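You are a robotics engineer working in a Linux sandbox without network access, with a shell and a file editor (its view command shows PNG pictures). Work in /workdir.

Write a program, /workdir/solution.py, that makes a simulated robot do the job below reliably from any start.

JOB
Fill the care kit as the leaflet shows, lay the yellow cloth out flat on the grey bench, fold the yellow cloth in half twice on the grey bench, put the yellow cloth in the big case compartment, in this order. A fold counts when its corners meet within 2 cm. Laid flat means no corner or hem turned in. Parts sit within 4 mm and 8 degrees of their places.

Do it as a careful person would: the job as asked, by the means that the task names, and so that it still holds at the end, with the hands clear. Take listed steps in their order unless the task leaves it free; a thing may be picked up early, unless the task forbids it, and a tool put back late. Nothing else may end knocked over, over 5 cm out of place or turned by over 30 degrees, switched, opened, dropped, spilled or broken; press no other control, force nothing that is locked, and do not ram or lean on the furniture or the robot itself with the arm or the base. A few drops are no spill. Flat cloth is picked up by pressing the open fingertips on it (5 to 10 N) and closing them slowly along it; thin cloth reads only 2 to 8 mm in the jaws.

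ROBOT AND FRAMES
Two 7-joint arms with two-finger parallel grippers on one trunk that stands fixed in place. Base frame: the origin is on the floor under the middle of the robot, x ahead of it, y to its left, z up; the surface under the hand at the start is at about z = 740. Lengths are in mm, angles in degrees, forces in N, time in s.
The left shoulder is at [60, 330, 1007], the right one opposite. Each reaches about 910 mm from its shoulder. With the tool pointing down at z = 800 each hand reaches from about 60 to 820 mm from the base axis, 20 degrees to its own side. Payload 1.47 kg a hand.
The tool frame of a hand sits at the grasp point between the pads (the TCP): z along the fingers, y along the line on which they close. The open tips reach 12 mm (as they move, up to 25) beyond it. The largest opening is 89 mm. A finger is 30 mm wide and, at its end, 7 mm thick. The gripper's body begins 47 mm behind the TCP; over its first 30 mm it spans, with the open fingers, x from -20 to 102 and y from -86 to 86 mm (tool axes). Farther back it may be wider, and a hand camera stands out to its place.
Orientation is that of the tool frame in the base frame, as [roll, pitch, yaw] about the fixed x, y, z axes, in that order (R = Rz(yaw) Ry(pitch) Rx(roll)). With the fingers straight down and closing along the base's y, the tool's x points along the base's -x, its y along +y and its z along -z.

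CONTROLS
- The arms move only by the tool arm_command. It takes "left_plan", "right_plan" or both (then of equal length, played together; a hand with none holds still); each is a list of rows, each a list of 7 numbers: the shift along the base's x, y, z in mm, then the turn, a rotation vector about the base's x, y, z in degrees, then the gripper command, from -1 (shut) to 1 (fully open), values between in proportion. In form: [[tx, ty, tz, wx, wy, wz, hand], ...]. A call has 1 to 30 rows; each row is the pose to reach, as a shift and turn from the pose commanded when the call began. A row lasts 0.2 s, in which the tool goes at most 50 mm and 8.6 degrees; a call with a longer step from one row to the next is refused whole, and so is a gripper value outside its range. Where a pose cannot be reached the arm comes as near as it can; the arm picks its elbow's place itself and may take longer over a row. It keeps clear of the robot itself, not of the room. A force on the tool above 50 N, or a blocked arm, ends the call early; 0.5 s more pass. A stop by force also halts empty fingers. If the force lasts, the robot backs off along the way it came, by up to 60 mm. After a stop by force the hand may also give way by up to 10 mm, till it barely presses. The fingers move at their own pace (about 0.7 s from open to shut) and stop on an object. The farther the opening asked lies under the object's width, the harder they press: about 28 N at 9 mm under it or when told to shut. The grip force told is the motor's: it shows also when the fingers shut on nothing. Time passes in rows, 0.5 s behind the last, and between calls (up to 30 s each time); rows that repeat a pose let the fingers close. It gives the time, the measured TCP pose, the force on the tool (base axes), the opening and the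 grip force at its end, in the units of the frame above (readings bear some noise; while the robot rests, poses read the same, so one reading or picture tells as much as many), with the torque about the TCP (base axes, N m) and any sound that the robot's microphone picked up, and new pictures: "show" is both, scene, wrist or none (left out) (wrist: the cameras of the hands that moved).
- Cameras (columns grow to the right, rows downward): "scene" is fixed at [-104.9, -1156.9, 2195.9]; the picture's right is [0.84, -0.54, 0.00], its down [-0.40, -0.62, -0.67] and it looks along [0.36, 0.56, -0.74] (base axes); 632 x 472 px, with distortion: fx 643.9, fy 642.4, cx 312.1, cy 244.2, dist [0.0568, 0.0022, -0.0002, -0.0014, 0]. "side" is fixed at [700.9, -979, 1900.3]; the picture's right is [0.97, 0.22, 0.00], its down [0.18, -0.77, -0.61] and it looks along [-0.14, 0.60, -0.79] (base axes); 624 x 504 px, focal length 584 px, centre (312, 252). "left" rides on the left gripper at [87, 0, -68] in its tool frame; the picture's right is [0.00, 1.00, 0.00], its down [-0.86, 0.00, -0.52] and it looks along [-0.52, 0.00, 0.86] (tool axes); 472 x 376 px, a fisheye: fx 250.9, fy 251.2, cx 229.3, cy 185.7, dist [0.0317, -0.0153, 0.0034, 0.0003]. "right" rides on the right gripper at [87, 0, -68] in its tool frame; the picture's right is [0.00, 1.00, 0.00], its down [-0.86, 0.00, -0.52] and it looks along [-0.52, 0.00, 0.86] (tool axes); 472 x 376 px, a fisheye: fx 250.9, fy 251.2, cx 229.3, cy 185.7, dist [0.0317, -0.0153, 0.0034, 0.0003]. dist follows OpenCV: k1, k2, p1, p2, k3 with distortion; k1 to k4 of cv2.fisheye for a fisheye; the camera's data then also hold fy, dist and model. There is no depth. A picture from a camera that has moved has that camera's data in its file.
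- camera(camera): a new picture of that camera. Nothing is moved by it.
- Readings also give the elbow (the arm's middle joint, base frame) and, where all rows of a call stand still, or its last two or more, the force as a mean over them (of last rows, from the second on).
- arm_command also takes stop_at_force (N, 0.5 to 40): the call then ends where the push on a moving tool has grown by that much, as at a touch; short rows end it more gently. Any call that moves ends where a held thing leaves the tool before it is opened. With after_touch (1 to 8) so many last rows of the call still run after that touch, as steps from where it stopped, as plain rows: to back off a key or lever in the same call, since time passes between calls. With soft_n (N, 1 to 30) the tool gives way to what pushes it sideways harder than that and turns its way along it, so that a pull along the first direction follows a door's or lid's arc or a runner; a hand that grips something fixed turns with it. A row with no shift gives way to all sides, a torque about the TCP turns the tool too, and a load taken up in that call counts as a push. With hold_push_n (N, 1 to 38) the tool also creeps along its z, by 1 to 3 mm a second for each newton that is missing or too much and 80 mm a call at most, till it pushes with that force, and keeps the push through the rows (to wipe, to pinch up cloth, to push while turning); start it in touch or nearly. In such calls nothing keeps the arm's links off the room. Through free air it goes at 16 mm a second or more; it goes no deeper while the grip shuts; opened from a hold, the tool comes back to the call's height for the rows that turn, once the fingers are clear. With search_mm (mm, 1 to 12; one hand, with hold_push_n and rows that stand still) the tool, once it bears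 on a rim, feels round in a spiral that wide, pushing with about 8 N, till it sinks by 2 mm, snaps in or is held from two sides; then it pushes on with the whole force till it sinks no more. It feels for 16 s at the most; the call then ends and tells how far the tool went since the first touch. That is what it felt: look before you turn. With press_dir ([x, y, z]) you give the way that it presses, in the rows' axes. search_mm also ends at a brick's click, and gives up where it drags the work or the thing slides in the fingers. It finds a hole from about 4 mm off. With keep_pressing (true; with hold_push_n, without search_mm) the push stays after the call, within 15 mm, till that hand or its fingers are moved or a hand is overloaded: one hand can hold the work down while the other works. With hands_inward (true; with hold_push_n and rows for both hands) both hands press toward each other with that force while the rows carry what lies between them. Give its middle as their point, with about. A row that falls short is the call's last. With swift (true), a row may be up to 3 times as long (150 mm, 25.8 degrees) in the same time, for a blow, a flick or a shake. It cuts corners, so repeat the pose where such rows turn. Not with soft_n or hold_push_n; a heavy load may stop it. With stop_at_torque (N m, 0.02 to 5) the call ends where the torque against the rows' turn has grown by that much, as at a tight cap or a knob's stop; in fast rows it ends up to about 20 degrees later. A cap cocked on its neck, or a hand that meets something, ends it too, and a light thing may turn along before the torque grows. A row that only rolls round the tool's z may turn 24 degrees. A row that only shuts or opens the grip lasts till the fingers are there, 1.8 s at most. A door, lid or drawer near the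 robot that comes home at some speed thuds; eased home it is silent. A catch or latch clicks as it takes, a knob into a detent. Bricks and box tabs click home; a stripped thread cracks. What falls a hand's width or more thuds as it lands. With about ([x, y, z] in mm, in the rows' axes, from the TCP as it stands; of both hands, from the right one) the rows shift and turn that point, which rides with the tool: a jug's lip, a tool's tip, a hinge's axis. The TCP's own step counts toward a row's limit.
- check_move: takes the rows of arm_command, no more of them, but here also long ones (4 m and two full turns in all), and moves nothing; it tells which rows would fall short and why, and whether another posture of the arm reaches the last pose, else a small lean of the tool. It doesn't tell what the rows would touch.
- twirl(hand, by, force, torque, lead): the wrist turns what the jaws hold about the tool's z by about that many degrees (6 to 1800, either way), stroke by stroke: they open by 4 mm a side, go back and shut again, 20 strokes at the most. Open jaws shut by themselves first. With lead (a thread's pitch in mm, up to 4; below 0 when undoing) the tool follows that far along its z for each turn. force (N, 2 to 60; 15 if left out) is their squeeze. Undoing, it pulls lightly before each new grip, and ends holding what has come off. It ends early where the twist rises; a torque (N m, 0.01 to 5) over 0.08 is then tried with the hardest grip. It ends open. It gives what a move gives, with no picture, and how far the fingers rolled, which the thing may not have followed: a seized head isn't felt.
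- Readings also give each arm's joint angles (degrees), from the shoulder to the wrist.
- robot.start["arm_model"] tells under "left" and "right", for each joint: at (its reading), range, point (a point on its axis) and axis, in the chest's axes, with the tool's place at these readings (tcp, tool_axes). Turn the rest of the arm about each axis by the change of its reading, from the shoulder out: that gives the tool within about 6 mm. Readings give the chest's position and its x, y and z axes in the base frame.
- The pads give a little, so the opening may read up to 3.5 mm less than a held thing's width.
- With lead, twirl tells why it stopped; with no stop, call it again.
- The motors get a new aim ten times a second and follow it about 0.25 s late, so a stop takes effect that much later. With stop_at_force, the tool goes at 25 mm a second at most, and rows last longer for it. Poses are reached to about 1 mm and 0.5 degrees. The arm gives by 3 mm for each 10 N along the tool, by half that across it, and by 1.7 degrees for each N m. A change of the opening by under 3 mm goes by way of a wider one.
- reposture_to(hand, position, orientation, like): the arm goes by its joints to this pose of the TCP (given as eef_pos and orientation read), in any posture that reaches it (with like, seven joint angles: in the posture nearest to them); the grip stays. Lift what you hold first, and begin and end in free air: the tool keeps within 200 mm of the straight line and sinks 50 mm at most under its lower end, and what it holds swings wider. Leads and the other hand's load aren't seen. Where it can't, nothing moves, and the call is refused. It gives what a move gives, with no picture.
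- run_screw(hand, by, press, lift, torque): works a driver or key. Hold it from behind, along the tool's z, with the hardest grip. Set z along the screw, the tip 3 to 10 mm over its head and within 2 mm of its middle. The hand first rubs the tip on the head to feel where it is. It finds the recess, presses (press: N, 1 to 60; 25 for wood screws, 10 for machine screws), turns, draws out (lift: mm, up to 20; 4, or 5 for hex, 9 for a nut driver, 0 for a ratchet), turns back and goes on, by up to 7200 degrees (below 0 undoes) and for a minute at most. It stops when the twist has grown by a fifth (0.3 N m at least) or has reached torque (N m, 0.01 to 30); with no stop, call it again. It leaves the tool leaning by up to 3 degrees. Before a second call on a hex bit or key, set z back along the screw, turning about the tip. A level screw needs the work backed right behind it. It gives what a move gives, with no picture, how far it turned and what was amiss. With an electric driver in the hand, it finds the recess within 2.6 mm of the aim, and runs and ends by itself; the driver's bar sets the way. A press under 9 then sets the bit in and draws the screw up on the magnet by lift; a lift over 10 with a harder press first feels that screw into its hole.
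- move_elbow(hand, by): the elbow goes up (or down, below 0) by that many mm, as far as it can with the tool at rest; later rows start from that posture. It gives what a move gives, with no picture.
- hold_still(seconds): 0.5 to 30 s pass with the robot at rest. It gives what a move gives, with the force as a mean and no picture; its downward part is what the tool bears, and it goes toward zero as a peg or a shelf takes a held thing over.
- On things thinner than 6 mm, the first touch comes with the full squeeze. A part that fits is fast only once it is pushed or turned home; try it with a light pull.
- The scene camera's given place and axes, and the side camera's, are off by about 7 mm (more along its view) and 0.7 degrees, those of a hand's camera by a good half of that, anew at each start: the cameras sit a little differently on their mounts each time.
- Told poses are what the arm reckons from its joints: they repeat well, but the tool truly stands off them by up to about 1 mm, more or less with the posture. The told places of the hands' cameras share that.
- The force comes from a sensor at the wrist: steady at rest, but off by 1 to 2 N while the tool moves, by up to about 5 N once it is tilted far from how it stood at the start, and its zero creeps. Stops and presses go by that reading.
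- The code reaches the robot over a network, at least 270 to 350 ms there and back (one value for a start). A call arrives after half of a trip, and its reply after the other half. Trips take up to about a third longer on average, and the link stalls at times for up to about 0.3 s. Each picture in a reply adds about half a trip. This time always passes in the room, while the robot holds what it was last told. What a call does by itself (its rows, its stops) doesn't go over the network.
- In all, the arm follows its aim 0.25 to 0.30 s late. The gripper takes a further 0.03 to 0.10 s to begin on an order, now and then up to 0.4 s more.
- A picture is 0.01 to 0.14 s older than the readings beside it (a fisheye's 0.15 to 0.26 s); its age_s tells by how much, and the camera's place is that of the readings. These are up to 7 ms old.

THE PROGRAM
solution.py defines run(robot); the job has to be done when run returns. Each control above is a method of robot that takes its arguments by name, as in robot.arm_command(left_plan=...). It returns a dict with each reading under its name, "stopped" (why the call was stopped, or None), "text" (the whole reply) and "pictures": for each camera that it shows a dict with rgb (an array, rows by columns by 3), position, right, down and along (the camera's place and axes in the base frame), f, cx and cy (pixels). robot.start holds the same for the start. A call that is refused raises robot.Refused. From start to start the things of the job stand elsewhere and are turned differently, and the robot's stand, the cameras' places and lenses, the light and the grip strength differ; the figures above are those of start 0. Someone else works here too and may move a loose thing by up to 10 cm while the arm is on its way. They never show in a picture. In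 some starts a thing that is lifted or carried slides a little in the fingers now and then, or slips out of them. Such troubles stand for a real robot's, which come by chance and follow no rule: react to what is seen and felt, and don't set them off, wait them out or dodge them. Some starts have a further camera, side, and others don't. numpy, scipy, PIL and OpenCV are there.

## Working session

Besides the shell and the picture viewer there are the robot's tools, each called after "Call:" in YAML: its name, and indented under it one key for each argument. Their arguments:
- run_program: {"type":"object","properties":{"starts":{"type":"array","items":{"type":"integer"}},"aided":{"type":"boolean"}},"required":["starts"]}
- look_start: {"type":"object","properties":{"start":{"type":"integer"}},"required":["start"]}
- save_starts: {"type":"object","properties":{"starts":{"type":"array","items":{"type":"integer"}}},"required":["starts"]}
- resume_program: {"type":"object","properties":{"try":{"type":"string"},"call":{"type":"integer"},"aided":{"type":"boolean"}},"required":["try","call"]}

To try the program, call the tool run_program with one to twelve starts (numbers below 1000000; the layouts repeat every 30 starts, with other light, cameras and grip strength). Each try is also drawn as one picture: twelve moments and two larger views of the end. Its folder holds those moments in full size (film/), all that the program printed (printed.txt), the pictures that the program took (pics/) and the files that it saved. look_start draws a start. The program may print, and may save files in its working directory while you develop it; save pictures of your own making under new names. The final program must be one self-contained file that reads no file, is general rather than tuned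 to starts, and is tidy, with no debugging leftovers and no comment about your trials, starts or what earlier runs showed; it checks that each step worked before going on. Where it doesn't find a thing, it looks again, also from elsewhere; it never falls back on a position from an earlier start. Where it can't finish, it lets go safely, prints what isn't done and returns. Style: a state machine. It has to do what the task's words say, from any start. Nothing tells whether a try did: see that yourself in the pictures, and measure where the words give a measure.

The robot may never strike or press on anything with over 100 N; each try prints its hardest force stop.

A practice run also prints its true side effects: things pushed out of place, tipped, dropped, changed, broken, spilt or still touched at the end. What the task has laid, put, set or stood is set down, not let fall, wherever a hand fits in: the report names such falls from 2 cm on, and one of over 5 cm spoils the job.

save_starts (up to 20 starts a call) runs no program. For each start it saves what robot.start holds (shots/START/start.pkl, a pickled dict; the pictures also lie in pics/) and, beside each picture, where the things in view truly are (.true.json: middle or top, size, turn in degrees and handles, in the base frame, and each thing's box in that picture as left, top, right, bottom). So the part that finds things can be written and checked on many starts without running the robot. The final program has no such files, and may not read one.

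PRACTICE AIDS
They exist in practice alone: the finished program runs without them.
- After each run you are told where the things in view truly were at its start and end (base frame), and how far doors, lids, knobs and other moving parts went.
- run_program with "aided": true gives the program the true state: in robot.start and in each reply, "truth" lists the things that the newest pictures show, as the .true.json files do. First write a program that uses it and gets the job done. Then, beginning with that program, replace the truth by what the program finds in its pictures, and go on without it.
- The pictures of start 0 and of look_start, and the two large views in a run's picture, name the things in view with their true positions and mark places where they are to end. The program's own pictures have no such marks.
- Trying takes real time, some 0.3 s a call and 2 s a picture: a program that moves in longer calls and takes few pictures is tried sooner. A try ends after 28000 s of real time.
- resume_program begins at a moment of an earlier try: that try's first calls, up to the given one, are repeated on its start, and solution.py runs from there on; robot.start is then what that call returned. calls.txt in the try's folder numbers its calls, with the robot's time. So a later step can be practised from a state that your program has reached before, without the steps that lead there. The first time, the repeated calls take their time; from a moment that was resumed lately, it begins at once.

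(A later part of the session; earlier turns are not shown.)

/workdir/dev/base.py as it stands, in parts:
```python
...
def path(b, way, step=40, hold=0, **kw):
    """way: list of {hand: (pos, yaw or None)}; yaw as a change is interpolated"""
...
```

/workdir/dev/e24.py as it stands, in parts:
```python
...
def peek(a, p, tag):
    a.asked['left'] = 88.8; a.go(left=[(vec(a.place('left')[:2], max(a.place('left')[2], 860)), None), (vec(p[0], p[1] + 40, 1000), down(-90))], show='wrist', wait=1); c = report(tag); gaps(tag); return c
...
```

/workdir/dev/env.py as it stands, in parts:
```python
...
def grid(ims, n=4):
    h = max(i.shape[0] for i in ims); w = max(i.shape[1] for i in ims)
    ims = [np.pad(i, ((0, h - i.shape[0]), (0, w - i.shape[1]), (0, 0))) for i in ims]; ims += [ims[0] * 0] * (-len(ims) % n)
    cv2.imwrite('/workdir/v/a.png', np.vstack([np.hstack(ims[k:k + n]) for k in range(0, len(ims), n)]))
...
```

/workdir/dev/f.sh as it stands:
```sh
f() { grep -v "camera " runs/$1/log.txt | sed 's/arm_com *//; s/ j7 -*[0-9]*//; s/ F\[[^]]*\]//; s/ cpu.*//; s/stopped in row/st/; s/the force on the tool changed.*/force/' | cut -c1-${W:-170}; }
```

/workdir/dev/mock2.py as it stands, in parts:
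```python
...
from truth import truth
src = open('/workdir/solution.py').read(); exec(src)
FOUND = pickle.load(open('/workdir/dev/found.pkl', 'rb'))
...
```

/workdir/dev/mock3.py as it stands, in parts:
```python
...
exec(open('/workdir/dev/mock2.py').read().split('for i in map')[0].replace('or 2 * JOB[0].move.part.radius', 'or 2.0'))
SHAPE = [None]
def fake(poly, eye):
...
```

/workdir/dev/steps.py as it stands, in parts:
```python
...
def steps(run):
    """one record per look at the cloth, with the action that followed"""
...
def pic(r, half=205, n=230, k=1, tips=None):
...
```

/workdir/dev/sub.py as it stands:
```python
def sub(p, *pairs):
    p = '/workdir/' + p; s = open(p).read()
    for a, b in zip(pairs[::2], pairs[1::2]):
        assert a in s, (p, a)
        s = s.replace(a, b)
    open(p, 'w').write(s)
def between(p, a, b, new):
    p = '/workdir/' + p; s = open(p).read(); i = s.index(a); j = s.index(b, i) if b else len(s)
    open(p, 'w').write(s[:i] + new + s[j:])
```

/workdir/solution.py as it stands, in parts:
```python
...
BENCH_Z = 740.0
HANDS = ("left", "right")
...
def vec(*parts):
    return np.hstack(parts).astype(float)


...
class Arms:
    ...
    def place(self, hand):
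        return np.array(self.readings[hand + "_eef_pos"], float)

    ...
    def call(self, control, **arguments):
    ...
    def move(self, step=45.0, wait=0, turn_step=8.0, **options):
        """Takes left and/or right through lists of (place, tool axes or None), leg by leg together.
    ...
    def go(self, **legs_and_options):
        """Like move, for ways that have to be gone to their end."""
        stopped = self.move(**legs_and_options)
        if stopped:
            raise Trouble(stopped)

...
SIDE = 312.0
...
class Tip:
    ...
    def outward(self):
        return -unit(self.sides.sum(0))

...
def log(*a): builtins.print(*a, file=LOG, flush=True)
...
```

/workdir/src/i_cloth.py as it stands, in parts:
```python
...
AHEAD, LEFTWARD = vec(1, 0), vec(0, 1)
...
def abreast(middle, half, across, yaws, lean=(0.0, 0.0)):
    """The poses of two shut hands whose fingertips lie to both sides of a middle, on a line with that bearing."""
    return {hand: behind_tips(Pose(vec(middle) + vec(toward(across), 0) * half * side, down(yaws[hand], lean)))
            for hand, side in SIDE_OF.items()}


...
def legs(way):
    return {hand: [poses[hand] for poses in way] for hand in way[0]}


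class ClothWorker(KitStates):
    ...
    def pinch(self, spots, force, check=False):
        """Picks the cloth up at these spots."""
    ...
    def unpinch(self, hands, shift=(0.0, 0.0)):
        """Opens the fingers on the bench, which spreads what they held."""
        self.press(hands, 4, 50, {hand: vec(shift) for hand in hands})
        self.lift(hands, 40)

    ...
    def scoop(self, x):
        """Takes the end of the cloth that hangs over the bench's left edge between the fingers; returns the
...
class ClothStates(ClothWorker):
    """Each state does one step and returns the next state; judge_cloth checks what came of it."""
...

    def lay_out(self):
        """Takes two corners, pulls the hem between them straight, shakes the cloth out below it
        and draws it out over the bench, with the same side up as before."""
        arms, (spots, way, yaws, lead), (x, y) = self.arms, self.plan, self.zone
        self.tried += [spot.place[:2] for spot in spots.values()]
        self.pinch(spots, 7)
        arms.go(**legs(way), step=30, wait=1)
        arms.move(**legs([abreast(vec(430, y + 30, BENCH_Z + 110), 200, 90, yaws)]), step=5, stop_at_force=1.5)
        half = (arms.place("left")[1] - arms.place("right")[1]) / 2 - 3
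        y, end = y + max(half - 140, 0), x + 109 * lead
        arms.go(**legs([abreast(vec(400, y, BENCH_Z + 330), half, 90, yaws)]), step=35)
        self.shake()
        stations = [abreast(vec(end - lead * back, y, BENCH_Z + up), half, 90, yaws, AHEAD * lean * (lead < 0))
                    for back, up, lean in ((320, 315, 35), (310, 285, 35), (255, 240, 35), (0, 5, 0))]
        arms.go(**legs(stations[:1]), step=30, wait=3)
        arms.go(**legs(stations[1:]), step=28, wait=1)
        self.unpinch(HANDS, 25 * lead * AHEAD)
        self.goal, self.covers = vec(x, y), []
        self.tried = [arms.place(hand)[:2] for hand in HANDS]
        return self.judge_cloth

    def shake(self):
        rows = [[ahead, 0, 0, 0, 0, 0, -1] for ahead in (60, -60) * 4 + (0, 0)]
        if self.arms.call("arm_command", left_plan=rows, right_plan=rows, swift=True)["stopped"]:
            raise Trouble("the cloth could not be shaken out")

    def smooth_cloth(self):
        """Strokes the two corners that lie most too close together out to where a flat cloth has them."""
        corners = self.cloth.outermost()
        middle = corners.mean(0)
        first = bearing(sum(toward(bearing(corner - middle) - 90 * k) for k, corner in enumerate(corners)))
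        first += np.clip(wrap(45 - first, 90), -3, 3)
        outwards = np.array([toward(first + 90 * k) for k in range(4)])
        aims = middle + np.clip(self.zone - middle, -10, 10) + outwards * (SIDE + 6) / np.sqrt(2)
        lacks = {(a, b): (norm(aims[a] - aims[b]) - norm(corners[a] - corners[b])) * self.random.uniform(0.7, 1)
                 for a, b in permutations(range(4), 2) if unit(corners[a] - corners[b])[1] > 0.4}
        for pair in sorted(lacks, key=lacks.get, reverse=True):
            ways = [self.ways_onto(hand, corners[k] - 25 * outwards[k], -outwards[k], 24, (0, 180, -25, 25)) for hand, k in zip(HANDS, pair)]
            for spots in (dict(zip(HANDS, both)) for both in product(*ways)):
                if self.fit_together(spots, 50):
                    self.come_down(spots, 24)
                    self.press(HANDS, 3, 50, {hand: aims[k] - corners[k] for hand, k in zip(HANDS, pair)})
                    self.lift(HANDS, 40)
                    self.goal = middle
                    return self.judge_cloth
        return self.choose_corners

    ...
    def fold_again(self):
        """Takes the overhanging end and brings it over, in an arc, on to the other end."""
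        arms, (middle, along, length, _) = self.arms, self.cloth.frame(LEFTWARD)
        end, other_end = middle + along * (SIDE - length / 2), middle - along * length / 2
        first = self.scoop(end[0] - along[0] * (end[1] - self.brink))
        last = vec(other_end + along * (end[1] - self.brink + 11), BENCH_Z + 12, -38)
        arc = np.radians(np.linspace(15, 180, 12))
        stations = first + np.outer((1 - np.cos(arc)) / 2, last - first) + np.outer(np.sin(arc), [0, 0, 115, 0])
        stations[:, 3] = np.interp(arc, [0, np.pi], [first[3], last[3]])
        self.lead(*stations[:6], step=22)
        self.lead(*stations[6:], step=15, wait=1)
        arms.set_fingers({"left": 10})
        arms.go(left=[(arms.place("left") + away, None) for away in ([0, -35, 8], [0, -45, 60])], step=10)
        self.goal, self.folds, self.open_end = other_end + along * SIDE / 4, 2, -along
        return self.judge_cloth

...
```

View /workdir/v/h.png

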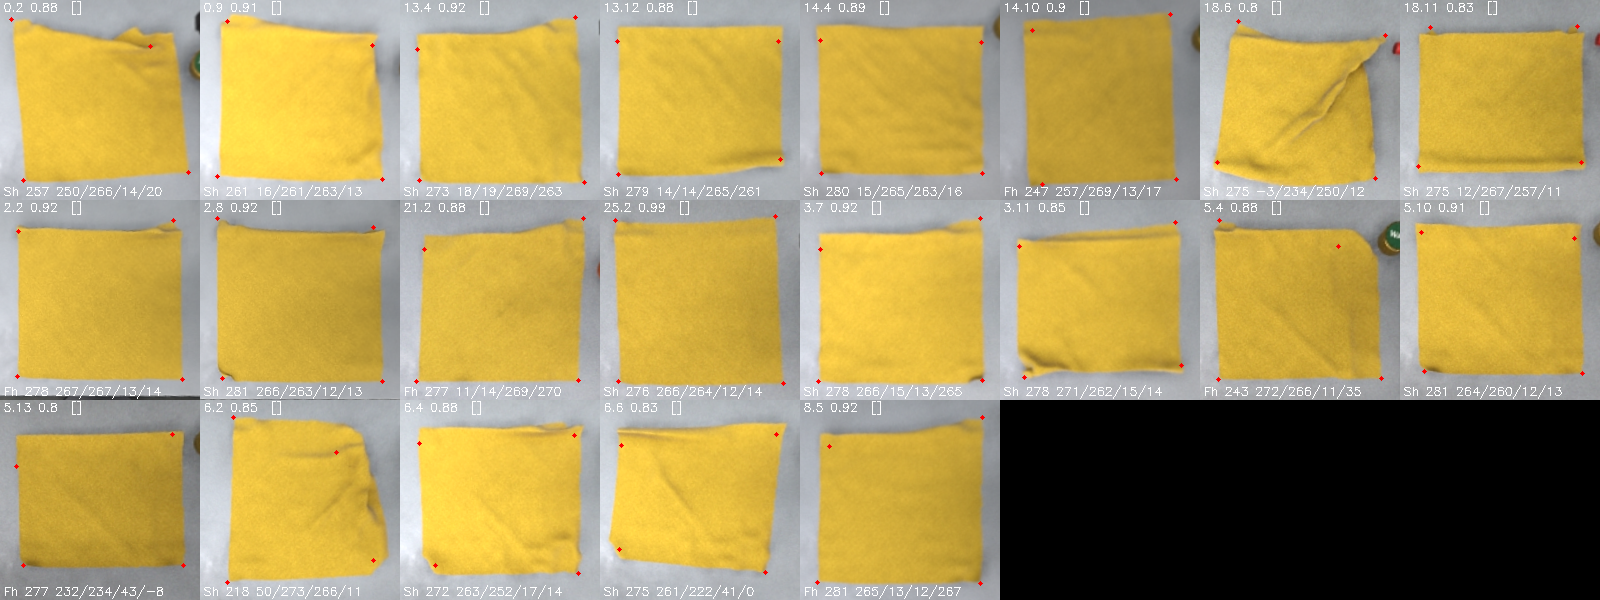

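View /workdir/v/y.png

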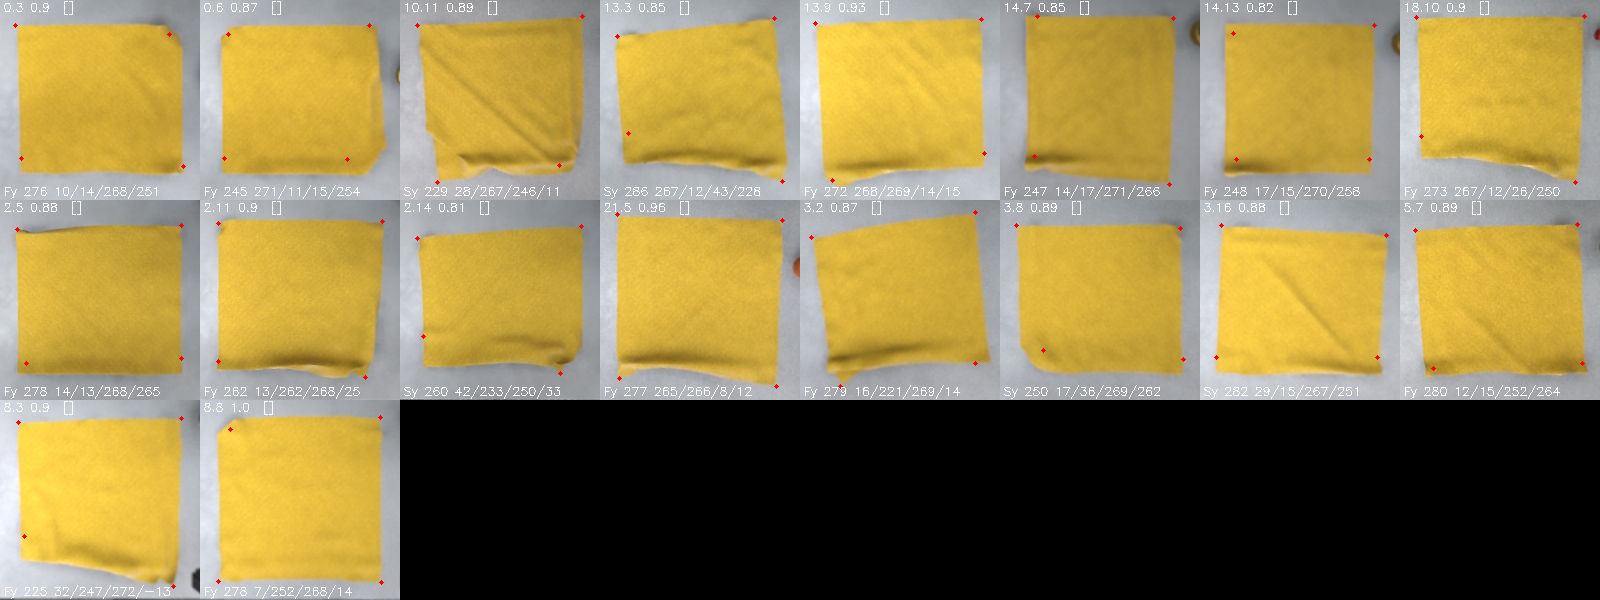

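```bash
cd /workdir && export OMP_NUM_THREADS=1 && for s in 25 21; do echo "== $s"; sed -n '/STATE fold_once/,$p' runs/046_start$s/log.txt | grep -v "camera\|STATE judge\|STATE choose_step" | grep -A200 "STATE slide_strip" | sed 's/ tips.*//; s/ F\[[^]]*\]//g; s/arm_com  *//' | awk '/fold_again/{p=1} p||/see_cloth|TRUE/' | cut -c1-190; done; grep measure_bench runs/046_start2[15]/log.txt | cut -c1-150
```

```text
== 25
   > see_cloth f1 cover 0.48 whole True len [153, 304, 152, 306] rag 6.4 clip 3.2 quad [[274, 309], [427, 311], [428, 615], [276, 615]]
        TRUE 0.5 z745 [[272, 308, 741], [279, 618, 731], [276, 623, 725], [272, 315, 741]] GAPS 03:7 12:8 cpu0.1
STATE fold_again
  #97 [248.0 r9] L [351.2, 660.0, 761.4] y180 j7 -68 w80.1 
  #98 [250.0 r4] L [352.2, 600.9, 738.8] y-180 j7 -70 w80.1 
  #99 [253.3 r13] L [351.5, 589.9, 781.8] y-180 j7 -68 w80.1 
  #100 [256.3 r24] L [352.0, 619.1, 756.4] y-180 j7 -69 w2.4 
   > scoop (array([351.9, 598.5, 742.3,  55. ]), 2.4) cpu0.0
  #101 [259.7 r31] L [349.8, 477.2, 884.4] y180 j7 -41 w2.1 
  #102 [264.4 r46] L [352.6, 330.9, 772.9] y-180 j7 30 w2.1 
  #103 [266.6 r20] L [353.2, 330.2, 773.5] y-180 j7 30 w9.9 
  #104 [269.5 r17] L [351.1, 286.2, 832.3] y-180 j7 29 w9.9 
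  #105 [273.8 r7] L [300.0, 362.0, 1086.3] y-90 j7 60 w88.8 
  #107 [276.4 r4] L [450.5, 362.1, 1087.1] y-90 j7 71 w88.8 
   > see_cloth f2 cover 0.24 whole True len [156, 148, 154, 158] rag 8.7 clip 9.7 quad [[271, 450], [279, 295], [426, 299], [428, 453]]
        TRUE 0.26 z761 [[274, 308, 742], [298, 294, 744], [287, 295, 742], [274, 315, 741]] GAPS 03:7 12:11 01:27 23:23 02:18 13:32 cpu0.1
STATE turn_packet
STATE fold_x
  #109 [282.4 r9] L [362.0, 372.6, 870.9] y111 j7 -82 w69.6 
  #110 [284.1 r3] L [350.8, 373.3, 843.2] y91 j7 -102 w69.6 
  #112 [285.8 r2] L [350.9, 374.1, 788.3] y91 j7 -101 w69.6 
  #113 [287.2 r3] L [350.9, 374.2, 766.0] y91 j7 -100 w69.6 
  #114 [294.1 r39] L [350.9, 551.3, 761.0] y-90 j7 52 w69.9 
  #115 [295.8 r7] L [350.0, 551.1, 804.8] y-90 j7 53 w69.6 
  #116 [298.8 r4] L [300.4, 524.8, 1086.4] y-90 j7 59 w88.8 
  #118 [301.4 r3] L [450.1, 525.1, 1085.9] y-90 j7 69 w88.8 
   > see_cloth f2 cover 0.24 whole True len [158, 158, 151, 155] rag 8.3 clip 9.3 quad [[270, 470], [428, 470], [428, 627], [277, 624]]
        TRUE 0.25 z757 [[430, 615, 739], [407, 630, 739], [419, 627, 738], [430, 608, 739]] GAPS 03:7 12:12 01:27 23:21 02:16 13:31 cpu0.1
STATE turn_packet
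STATE fold_x
STATE carry_packet
  #120 [305.1 r5] R [330.8, -559.2, 1000.0] y90 j7 63 w15.9 
  #121 [311.4 r9] L [369.2, 660.6, 763.1] y-180 j7 -71 w79.5 
  #122 [314.5 r4] L [369.4, 600.8, 737.6] y-180 j7 -72 w79.5 
  #123 [317.7 r11] L [368.7, 588.8, 781.9] y180 j7 -71 w79.5 
  #124 [320.7 r23] L [369.5, 619.2, 756.5] y180 j7 -72 w3.9 
   > scoop (array([369.5, 598.5, 742.5,  55. ]), 3.9) cpu0.0
  #125 [324.0 r28] L [368.9, 555.2, 914.0] y180 j7 -63 w2.7 
  #126 [330.2 r44] L [360.3, -228.9, 939.9] y-180 j7 -20 w2.7 
  #127 [335.3 r43] L [360.7, -119.5, 792.5] y180 j7 8 w2.7 
  #128 [336.7 r14] L [360.3, -118.8, 791.9] y180 j7 9 w14.1 
  #129 [339.6 r21] L [360.8, -83.4, 871.7] y180 j7 15 w14.1 
STATE check_case
  #130 [343.8 r6] L [399.6, 329.6, 1050.5] y-90 j7 87 w14.1 
  #131 [348.3 r7] R [278.2, -180.0, 948.7] y150 j7 66 w88.8 
  #133 [350.8 r3] R [369.8, -179.6, 948.3] y150 j7 61 w88.8 
PRINT The job is done.
   > check_case f2 cover 0.26 whole True len [157, 160, 161, 158] rag 7.7 clip 8.9 quad [[259, -92], [263, -249], [422, -250], [417, -89]]
        TRUE 0.26 z776 [[421, -103, 758], [410, -89, 759], [417, -92, 761], [422, -110, 758]] GAPS 03:7 12:7 01:17 23:18 02:12 13:24 cpu0.1
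CPU 7.728262135
== 21
   > see_cloth f1 cover 0.47 whole True len [152, 304, 153, 297] rag 4.7 clip 4.2 quad [[273, 262], [425, 260], [427, 564], [273, 559]]
        TRUE 0.51 z745 [[273, 263, 741], [273, 568, 725], [273, 570, 724], [273, 263, 741]] GAPS 03:0 12:2 cpu0.1
STATE fold_again
  #193 [470.1 r6] L [350.4, 609.3, 761.8] y-180 j7 -88 w80.0 
  #194 [472.3 r2] L [349.0, 550.7, 738.6] y-180 j7 -90 w80.0 
  #195 [475.6 r10] L [349.8, 538.9, 781.3] y-180 j7 -87 w80.0 
  #196 [478.7 r17] L [350.2, 568.9, 756.4] y180 j7 -89 w1.9 
   > scoop (array([350.1, 548.4, 742.1,  55. ]), 1.9) cpu0.0
  #197 [482.1 r26] L [349.5, 429.1, 884.8] y-180 j7 -12 w1.9 
  #198 [486.8 r37] L [348.4, 284.0, 772.0] y180 j7 65 w1.9 
  #199 [488.3 r8] L [348.5, 284.1, 772.1] y180 j7 65 w10.0 
  #200 [491.3 r16] L [348.2, 239.2, 832.1] y180 j7 59 w10.0 
  #201 [495.6 r6] L [300.3, 314.3, 1086.4] y-90 j7 102 w88.8 
  #203 [498.4 r3] L [450.6, 312.9, 1086.2] y-90 j7 100 w88.8 
   > see_cloth f2 cover 0.24 whole True len [148, 150, 157, 159] rag 7.8 clip 8.9 quad [[275, 244], [423, 250], [428, 400], [271, 403]]
        TRUE 0.26 z768 [[273, 264, 741], [278, 250, 744], [287, 240, 741], [272, 264, 742]] GAPS 03:1 12:13 01:15 23:28 02:27 13:15 cpu0.1
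STATE turn_packet
STATE fold_x
  #205 [504.4 r9] L [360.5, 321.7, 871.0] y110 j7 -53 w70.0 
  #206 [506.1 r2] L [349.4, 323.5, 843.3] y90 j7 -71 w70.0 
  #208 [507.9 r2] L [349.5, 323.7, 788.5] y90 j7 -74 w70.0 
  #209 [509.4 r6] L [349.2, 323.1, 766.1] y90 j7 -77 w70.0 
  #210 [516.4 r54] L [350.5, 500.6, 760.6] y-90 j7 56 w70.3 
  #211 [518.1 r8] L [350.1, 501.1, 804.9] y-90 j7 68 w70.0 
  #212 [521.2 r4] L [298.9, 474.6, 1086.5] y-90 j7 82 w88.8 
  #214 [524.2 r4] L [451.3, 475.7, 1086.0] y-90 j7 82 w88.8 
   > see_cloth f2 cover 0.24 whole True len [157, 164, 152, 148] rag 8.2 clip 10.2 quad [[268, 424], [425, 415], [432, 579], [280, 572]]
        TRUE 0.26 z758 [[433, 557, 740], [430, 570, 741], [422, 580, 733], [433, 557, 741]] GAPS 03:1 12:15 01:13 23:26 02:26 13:13 cpu0.1
STATE turn_packet
STATE fold_x
STATE carry_packet
  #216 [527.3 r4] R [329.2, -610.1, 1000.0] y90 j7 80 w16.1 
  #217 [532.9 r7] L [369.2, 609.9, 761.8] y180 j7 -83 w80.0 
  #218 [534.9 r3] L [369.2, 550.1, 738.7] y-180 j7 -84 w80.0 
  #219 [538.3 r11] L [368.6, 539.1, 782.5] y180 j7 -82 w80.0 
  #220 [541.5 r20] L [370.2, 568.5, 756.2] y180 j7 -84 w4.0 
   > scoop (array([370.2, 547.9, 742. ,  55. ]), 4.0) cpu0.0
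  #221 [544.9 r26] L [369.3, 505.3, 913.1] y-180 j7 -69 w2.9 
  #222 [551.2 r44] L [410.6, -279.3, 940.0] y-180 j7 -12 w2.9 
  #223 [556.3 r36] L [410.2, -169.5, 792.3] y-180 j7 7 w2.9 
  #224 [557.8 r9] L [410.2, -169.5, 792.4] y-180 j7 7 w13.9 
  #225 [560.8 r11] L [410.2, -134.3, 871.6] y-180 j7 14 w13.9 
STATE check_case
  #226 [565.4 r5] L [400.0, 330.2, 1050.8] y-90 j7 100 w13.9 
  #227 [570.0 r8] R [329.7, -230.2, 949.4] y150 j7 88 w88.8 
  #229 [572.3 r3] R [419.0, -230.4, 948.1] y150 j7 80 w88.8 
PRINT The job is done.
   > check_case f2 cover 0.26 whole True len [158, 162, 156, 155] rag 8.5 clip 7.3 quad [[310, -297], [468, -304], [473, -142], [317, -143]]
        TRUE 0.26 z777 [[471, -160, 758], [473, -151, 761], [467, -140, 758], [475, -162, 758]] GAPS 03:4 12:12 01:9 23:23 02:20 13:11 cpu0.1
CPU 9.356545732
runs/046_start21/log.txt:STATE measure_bench
runs/046_start21/log.txt:   > measure_bench front 238.0 brink 545.0 zone [484. 120.] case [ 392.3 -300.   782. ] mount [0.542, 1.899, 3.872, 0.113, 0.
runs/046_start25/log.txt:STATE measure_bench
runs/046_start25/log.txt:   > measure_bench front 188.0 brink 595.2 zone [434. 170.] case [ 342.3 -249.8  782. ] mount [2.539, 3.311, 2.514, -0.276, 0
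```

```bash
cd /workdir && export OMP_NUM_THREADS=1 && python3 - <<'E'
exec(open('/workdir/dev/steps.py').read().split("if __name__")[0])
R=[r for run in ('046_start25','046_start21','046_start8') for r in steps(run)[-5:]]
grid([pic(dict(r,spots={}),half=190 if r['truth']['lies_open']>0.4 else 120,n=300,tips=[]) for r in R],5)
E
```

```text
(no output)
```

View /workdir/v/a.png

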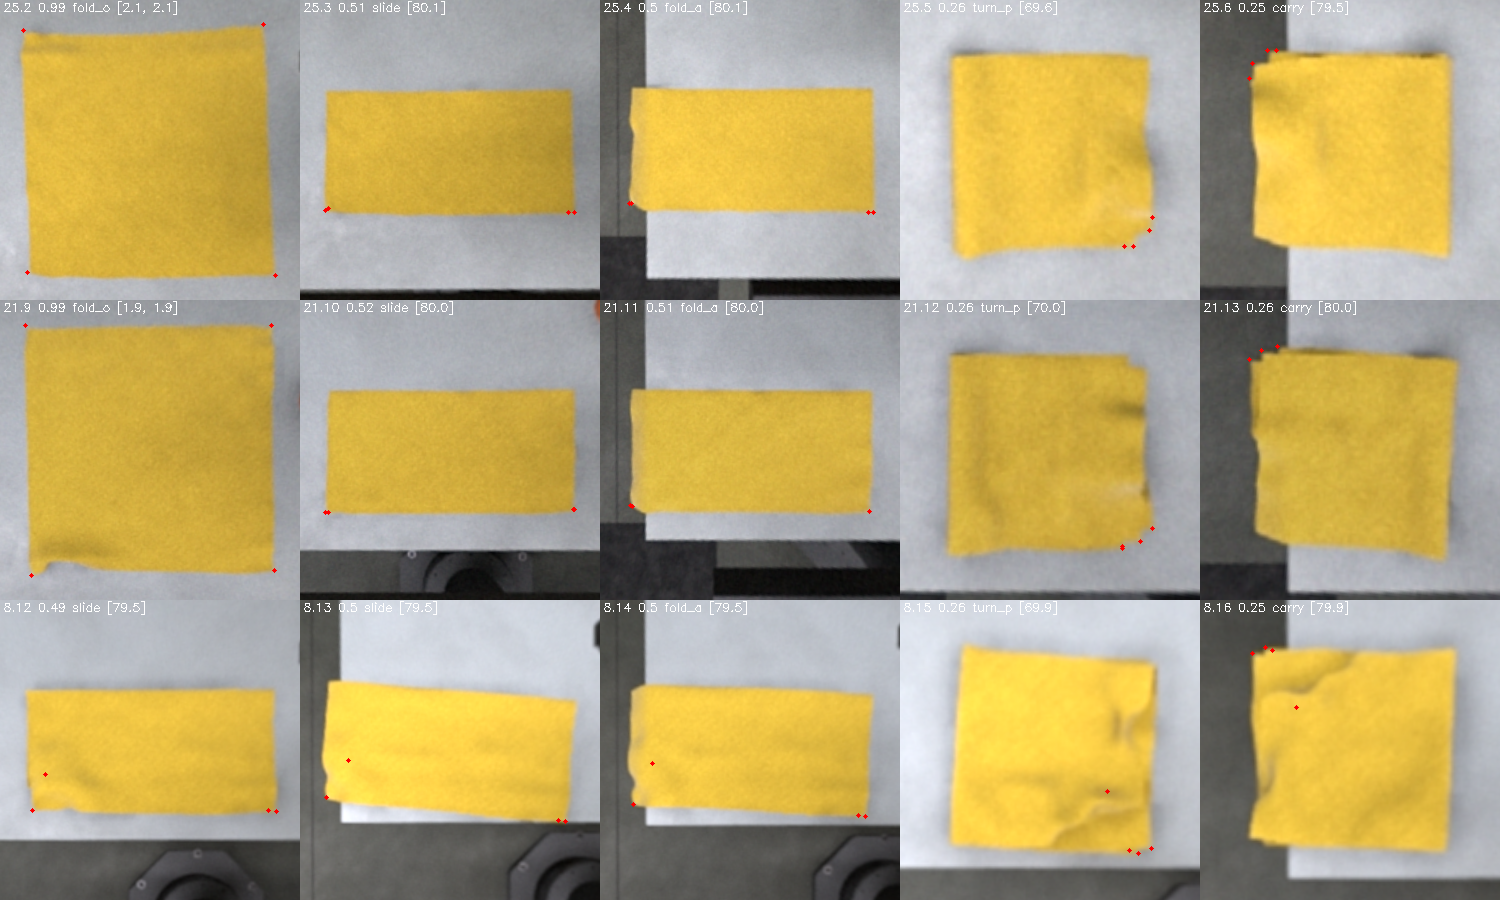

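```bash
cd /workdir && export OMP_NUM_THREADS=1 && python3 - <<'E'
import sys; sys.path.insert(0,'dev')
from sub import *
between('src/i_cloth.py','    def lay_out(self):','    def smooth_cloth(self):','''    def lay_out(self):
        """Takes two corners, pulls the hem between them straight, lets the cloth hang below it and draws it out
        over the bench, with the same side up as before. The hands land going backward, which lays the hem outward."""
        arms, (spots, way, yaws, lead), (x, y) = self.arms, self.plan, self.zone
        self.tried += [spot.place[:2] for spot in spots.values()]
        self.pinch(spots, 7)
        arms.go(**legs(way), step=30, wait=1)
        arms.move(**legs([abreast(vec(430, y + 30, BENCH_Z + 110), 200, 90, yaws)]), step=5, stop_at_force=1.5)
        half = (arms.place("left")[1] - arms.place("right")[1]) / 2 - 3
        y, end = y + max(half - 140, 0), x + 109 * lead
        BACK, LEAN = self.variant()
        stations = [abreast(vec(end - lead * back, y, BENCH_Z + up), half, 90, yaws, -AHEAD * lead * lean)
                    for back, up, lean in ((320, 315, 35 * (lead < 0)), (310, 285, 35 * (lead < 0)), (255, 240, 35 * (lead < 0)), (0, 32, 0),
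                                           (BACK * 0.3, 14, LEAN / 2), (BACK, 4, LEAN))]
        arms.go(**legs([abreast(vec(400, y, BENCH_Z + 330), half, 90, yaws), stations[0]]), step=35, wait=3)
        self.peek(0)
        arms.go(**legs(stations[1:4]), step=28, wait=1)
        self.peek(1)
        arms.go(**legs(stations[4:]), step=7)
        self.peek(2)
        self.unpinch(HANDS, (35 + BACK) * lead * AHEAD)
        self.peek(3)
        self.goal, self.covers = vec(x, y), []
        self.tried = [arms.place(hand)[:2] for hand in HANDS]
        return self.judge_cloth

''')
sub('src/i_cloth.py','''        end, other_end = middle + along * (SIDE - length / 2), middle - along * length / 2
        first = self.scoop(end[0] - along[0] * (end[1] - self.brink))
        last = vec(other_end + along * (end[1] - self.brink + 11), BENCH_Z + 12, -38)''','''        end, other_end = middle + along * (SIDE - length / 2), middle - along * length / 2
        ASIDE = self.variant2()
        first = self.scoop(end[0] - along[0] * (end[1] - self.brink) - ASIDE)
        last = vec(other_end + along * (end[1] - self.brink + 26) - [ASIDE + 6, 0], BENCH_Z + 12, -38)''')
E
cat > dev/vary.py <<'E'

_R = np.random.default_rng(int(time.time() * 1000) % 100000); VAR = {}
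def _variant(s):
    VAR['v'] = [(0, 0), (16, 0), (30, 0), (6, 9), (16, 9), (30, 9)][_R.integers(6)]; return VAR['v']
def _variant2(s):
    a = (0, 12, 24)[_R.integers(3)]; log('VAR aside', a); return a
def _peek(s, k):
    s.arms.call('camera', camera='left'); t = TRUTH.get('yellow cloth')
    if k == 0:
        log('VAR', f"{VAR['v'][0]}_{VAR['v'][1]}" + ('h' if s.plan[3] > 0 else 'y'), round(s.arms.place('left')[1] - s.arms.place('right')[1]),
            '/'.join(str(int(s.arms.place('left')[2] - 25 - c[2])) for c in t['own_corners']))
    log('   PEEK', k, len(SHOTS) - 1, np.array(t['own_corners']).astype(int).tolist())
ClothStates.variant, ClothStates.variant2, ClothStates.peek = _variant, _variant2, _peek
ClothStates._quiet = ('variant', 'variant2', 'fold_x')
_cs0 = ClothStates.choose_step
def _choose_step(s):
    c, folds, clock = s.cloth, s.folds, s.arms.readings['clock']
    r = _cs0(s)
    if clock < 290 and not folds:
        if r.__name__ == 'fold_once': log('VAR FLAT')
        return s.choose_corners
    if r.__name__ in ('smooth_cloth', 'choose_corners'):
        if folds == 2 and c.cover < 0.33: log('VAR forced2'); s.folds = 2; return s.turn_packet
        if folds == 1 and c.cover < 0.58 and c.lengths.max() > 270: log('VAR forced1'); s.folds = 1; return s.slide_strip
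        if not folds and clock > 380 and c.cover > 0.94 and c.lengths.min() > 297: log('VAR forced0'); return s.fold_once
    return r
_choose_step.__name__ = 'choose_step'; ClothStates.choose_step = _choose_step
LIMIT[0] = 520
E
./mk clothonly vary && sed -i 's/^SHAPE = \[None\]/SHAPE = [None]; ClothStates.peek = lambda s, k: None/' dev/mock3.py && python3 - <<'E'
s=open('/workdir/solution.py').read().replace("if clock < 290 and not folds","if False")
open('/workdir/solution.py','w').write(s)
E
(timeout 500 python3 dev/mock3.py 8 0 2>&1 | head -30 | cut -c1-400 & timeout 500 python3 dev/mock3.py 3 2 2>&1 | head -30 | cut -c1-400; wait); ./mk clothonly vary
```

```text
8 [ 443. -200.] rows 2750 cpu 5 The job is done. fetch_ fetch_ fetch_ fetch_ fetch_ fetch_ lay_ou smooth smooth zonezone [502. 22
0 [ 343. -400.] rows 2091 cpu 3 The job is done. fetch_ lay_ou smooth smooth zonezone [436.  2
3 [ 343. -250.] rows 2799 cpu 4 The job is done. fetch_ fetch_ fetch_ fetch_ fetch_ fetch_ lay_ou smooth smooth zonezone [436. 17
2 [ 493. -350.] rows 2520 cpu 4 The job is done. fetch_ fetch_ fetch_ fetch_ fetch_ lay_ou smooth smooth zonezone [526.  7
```

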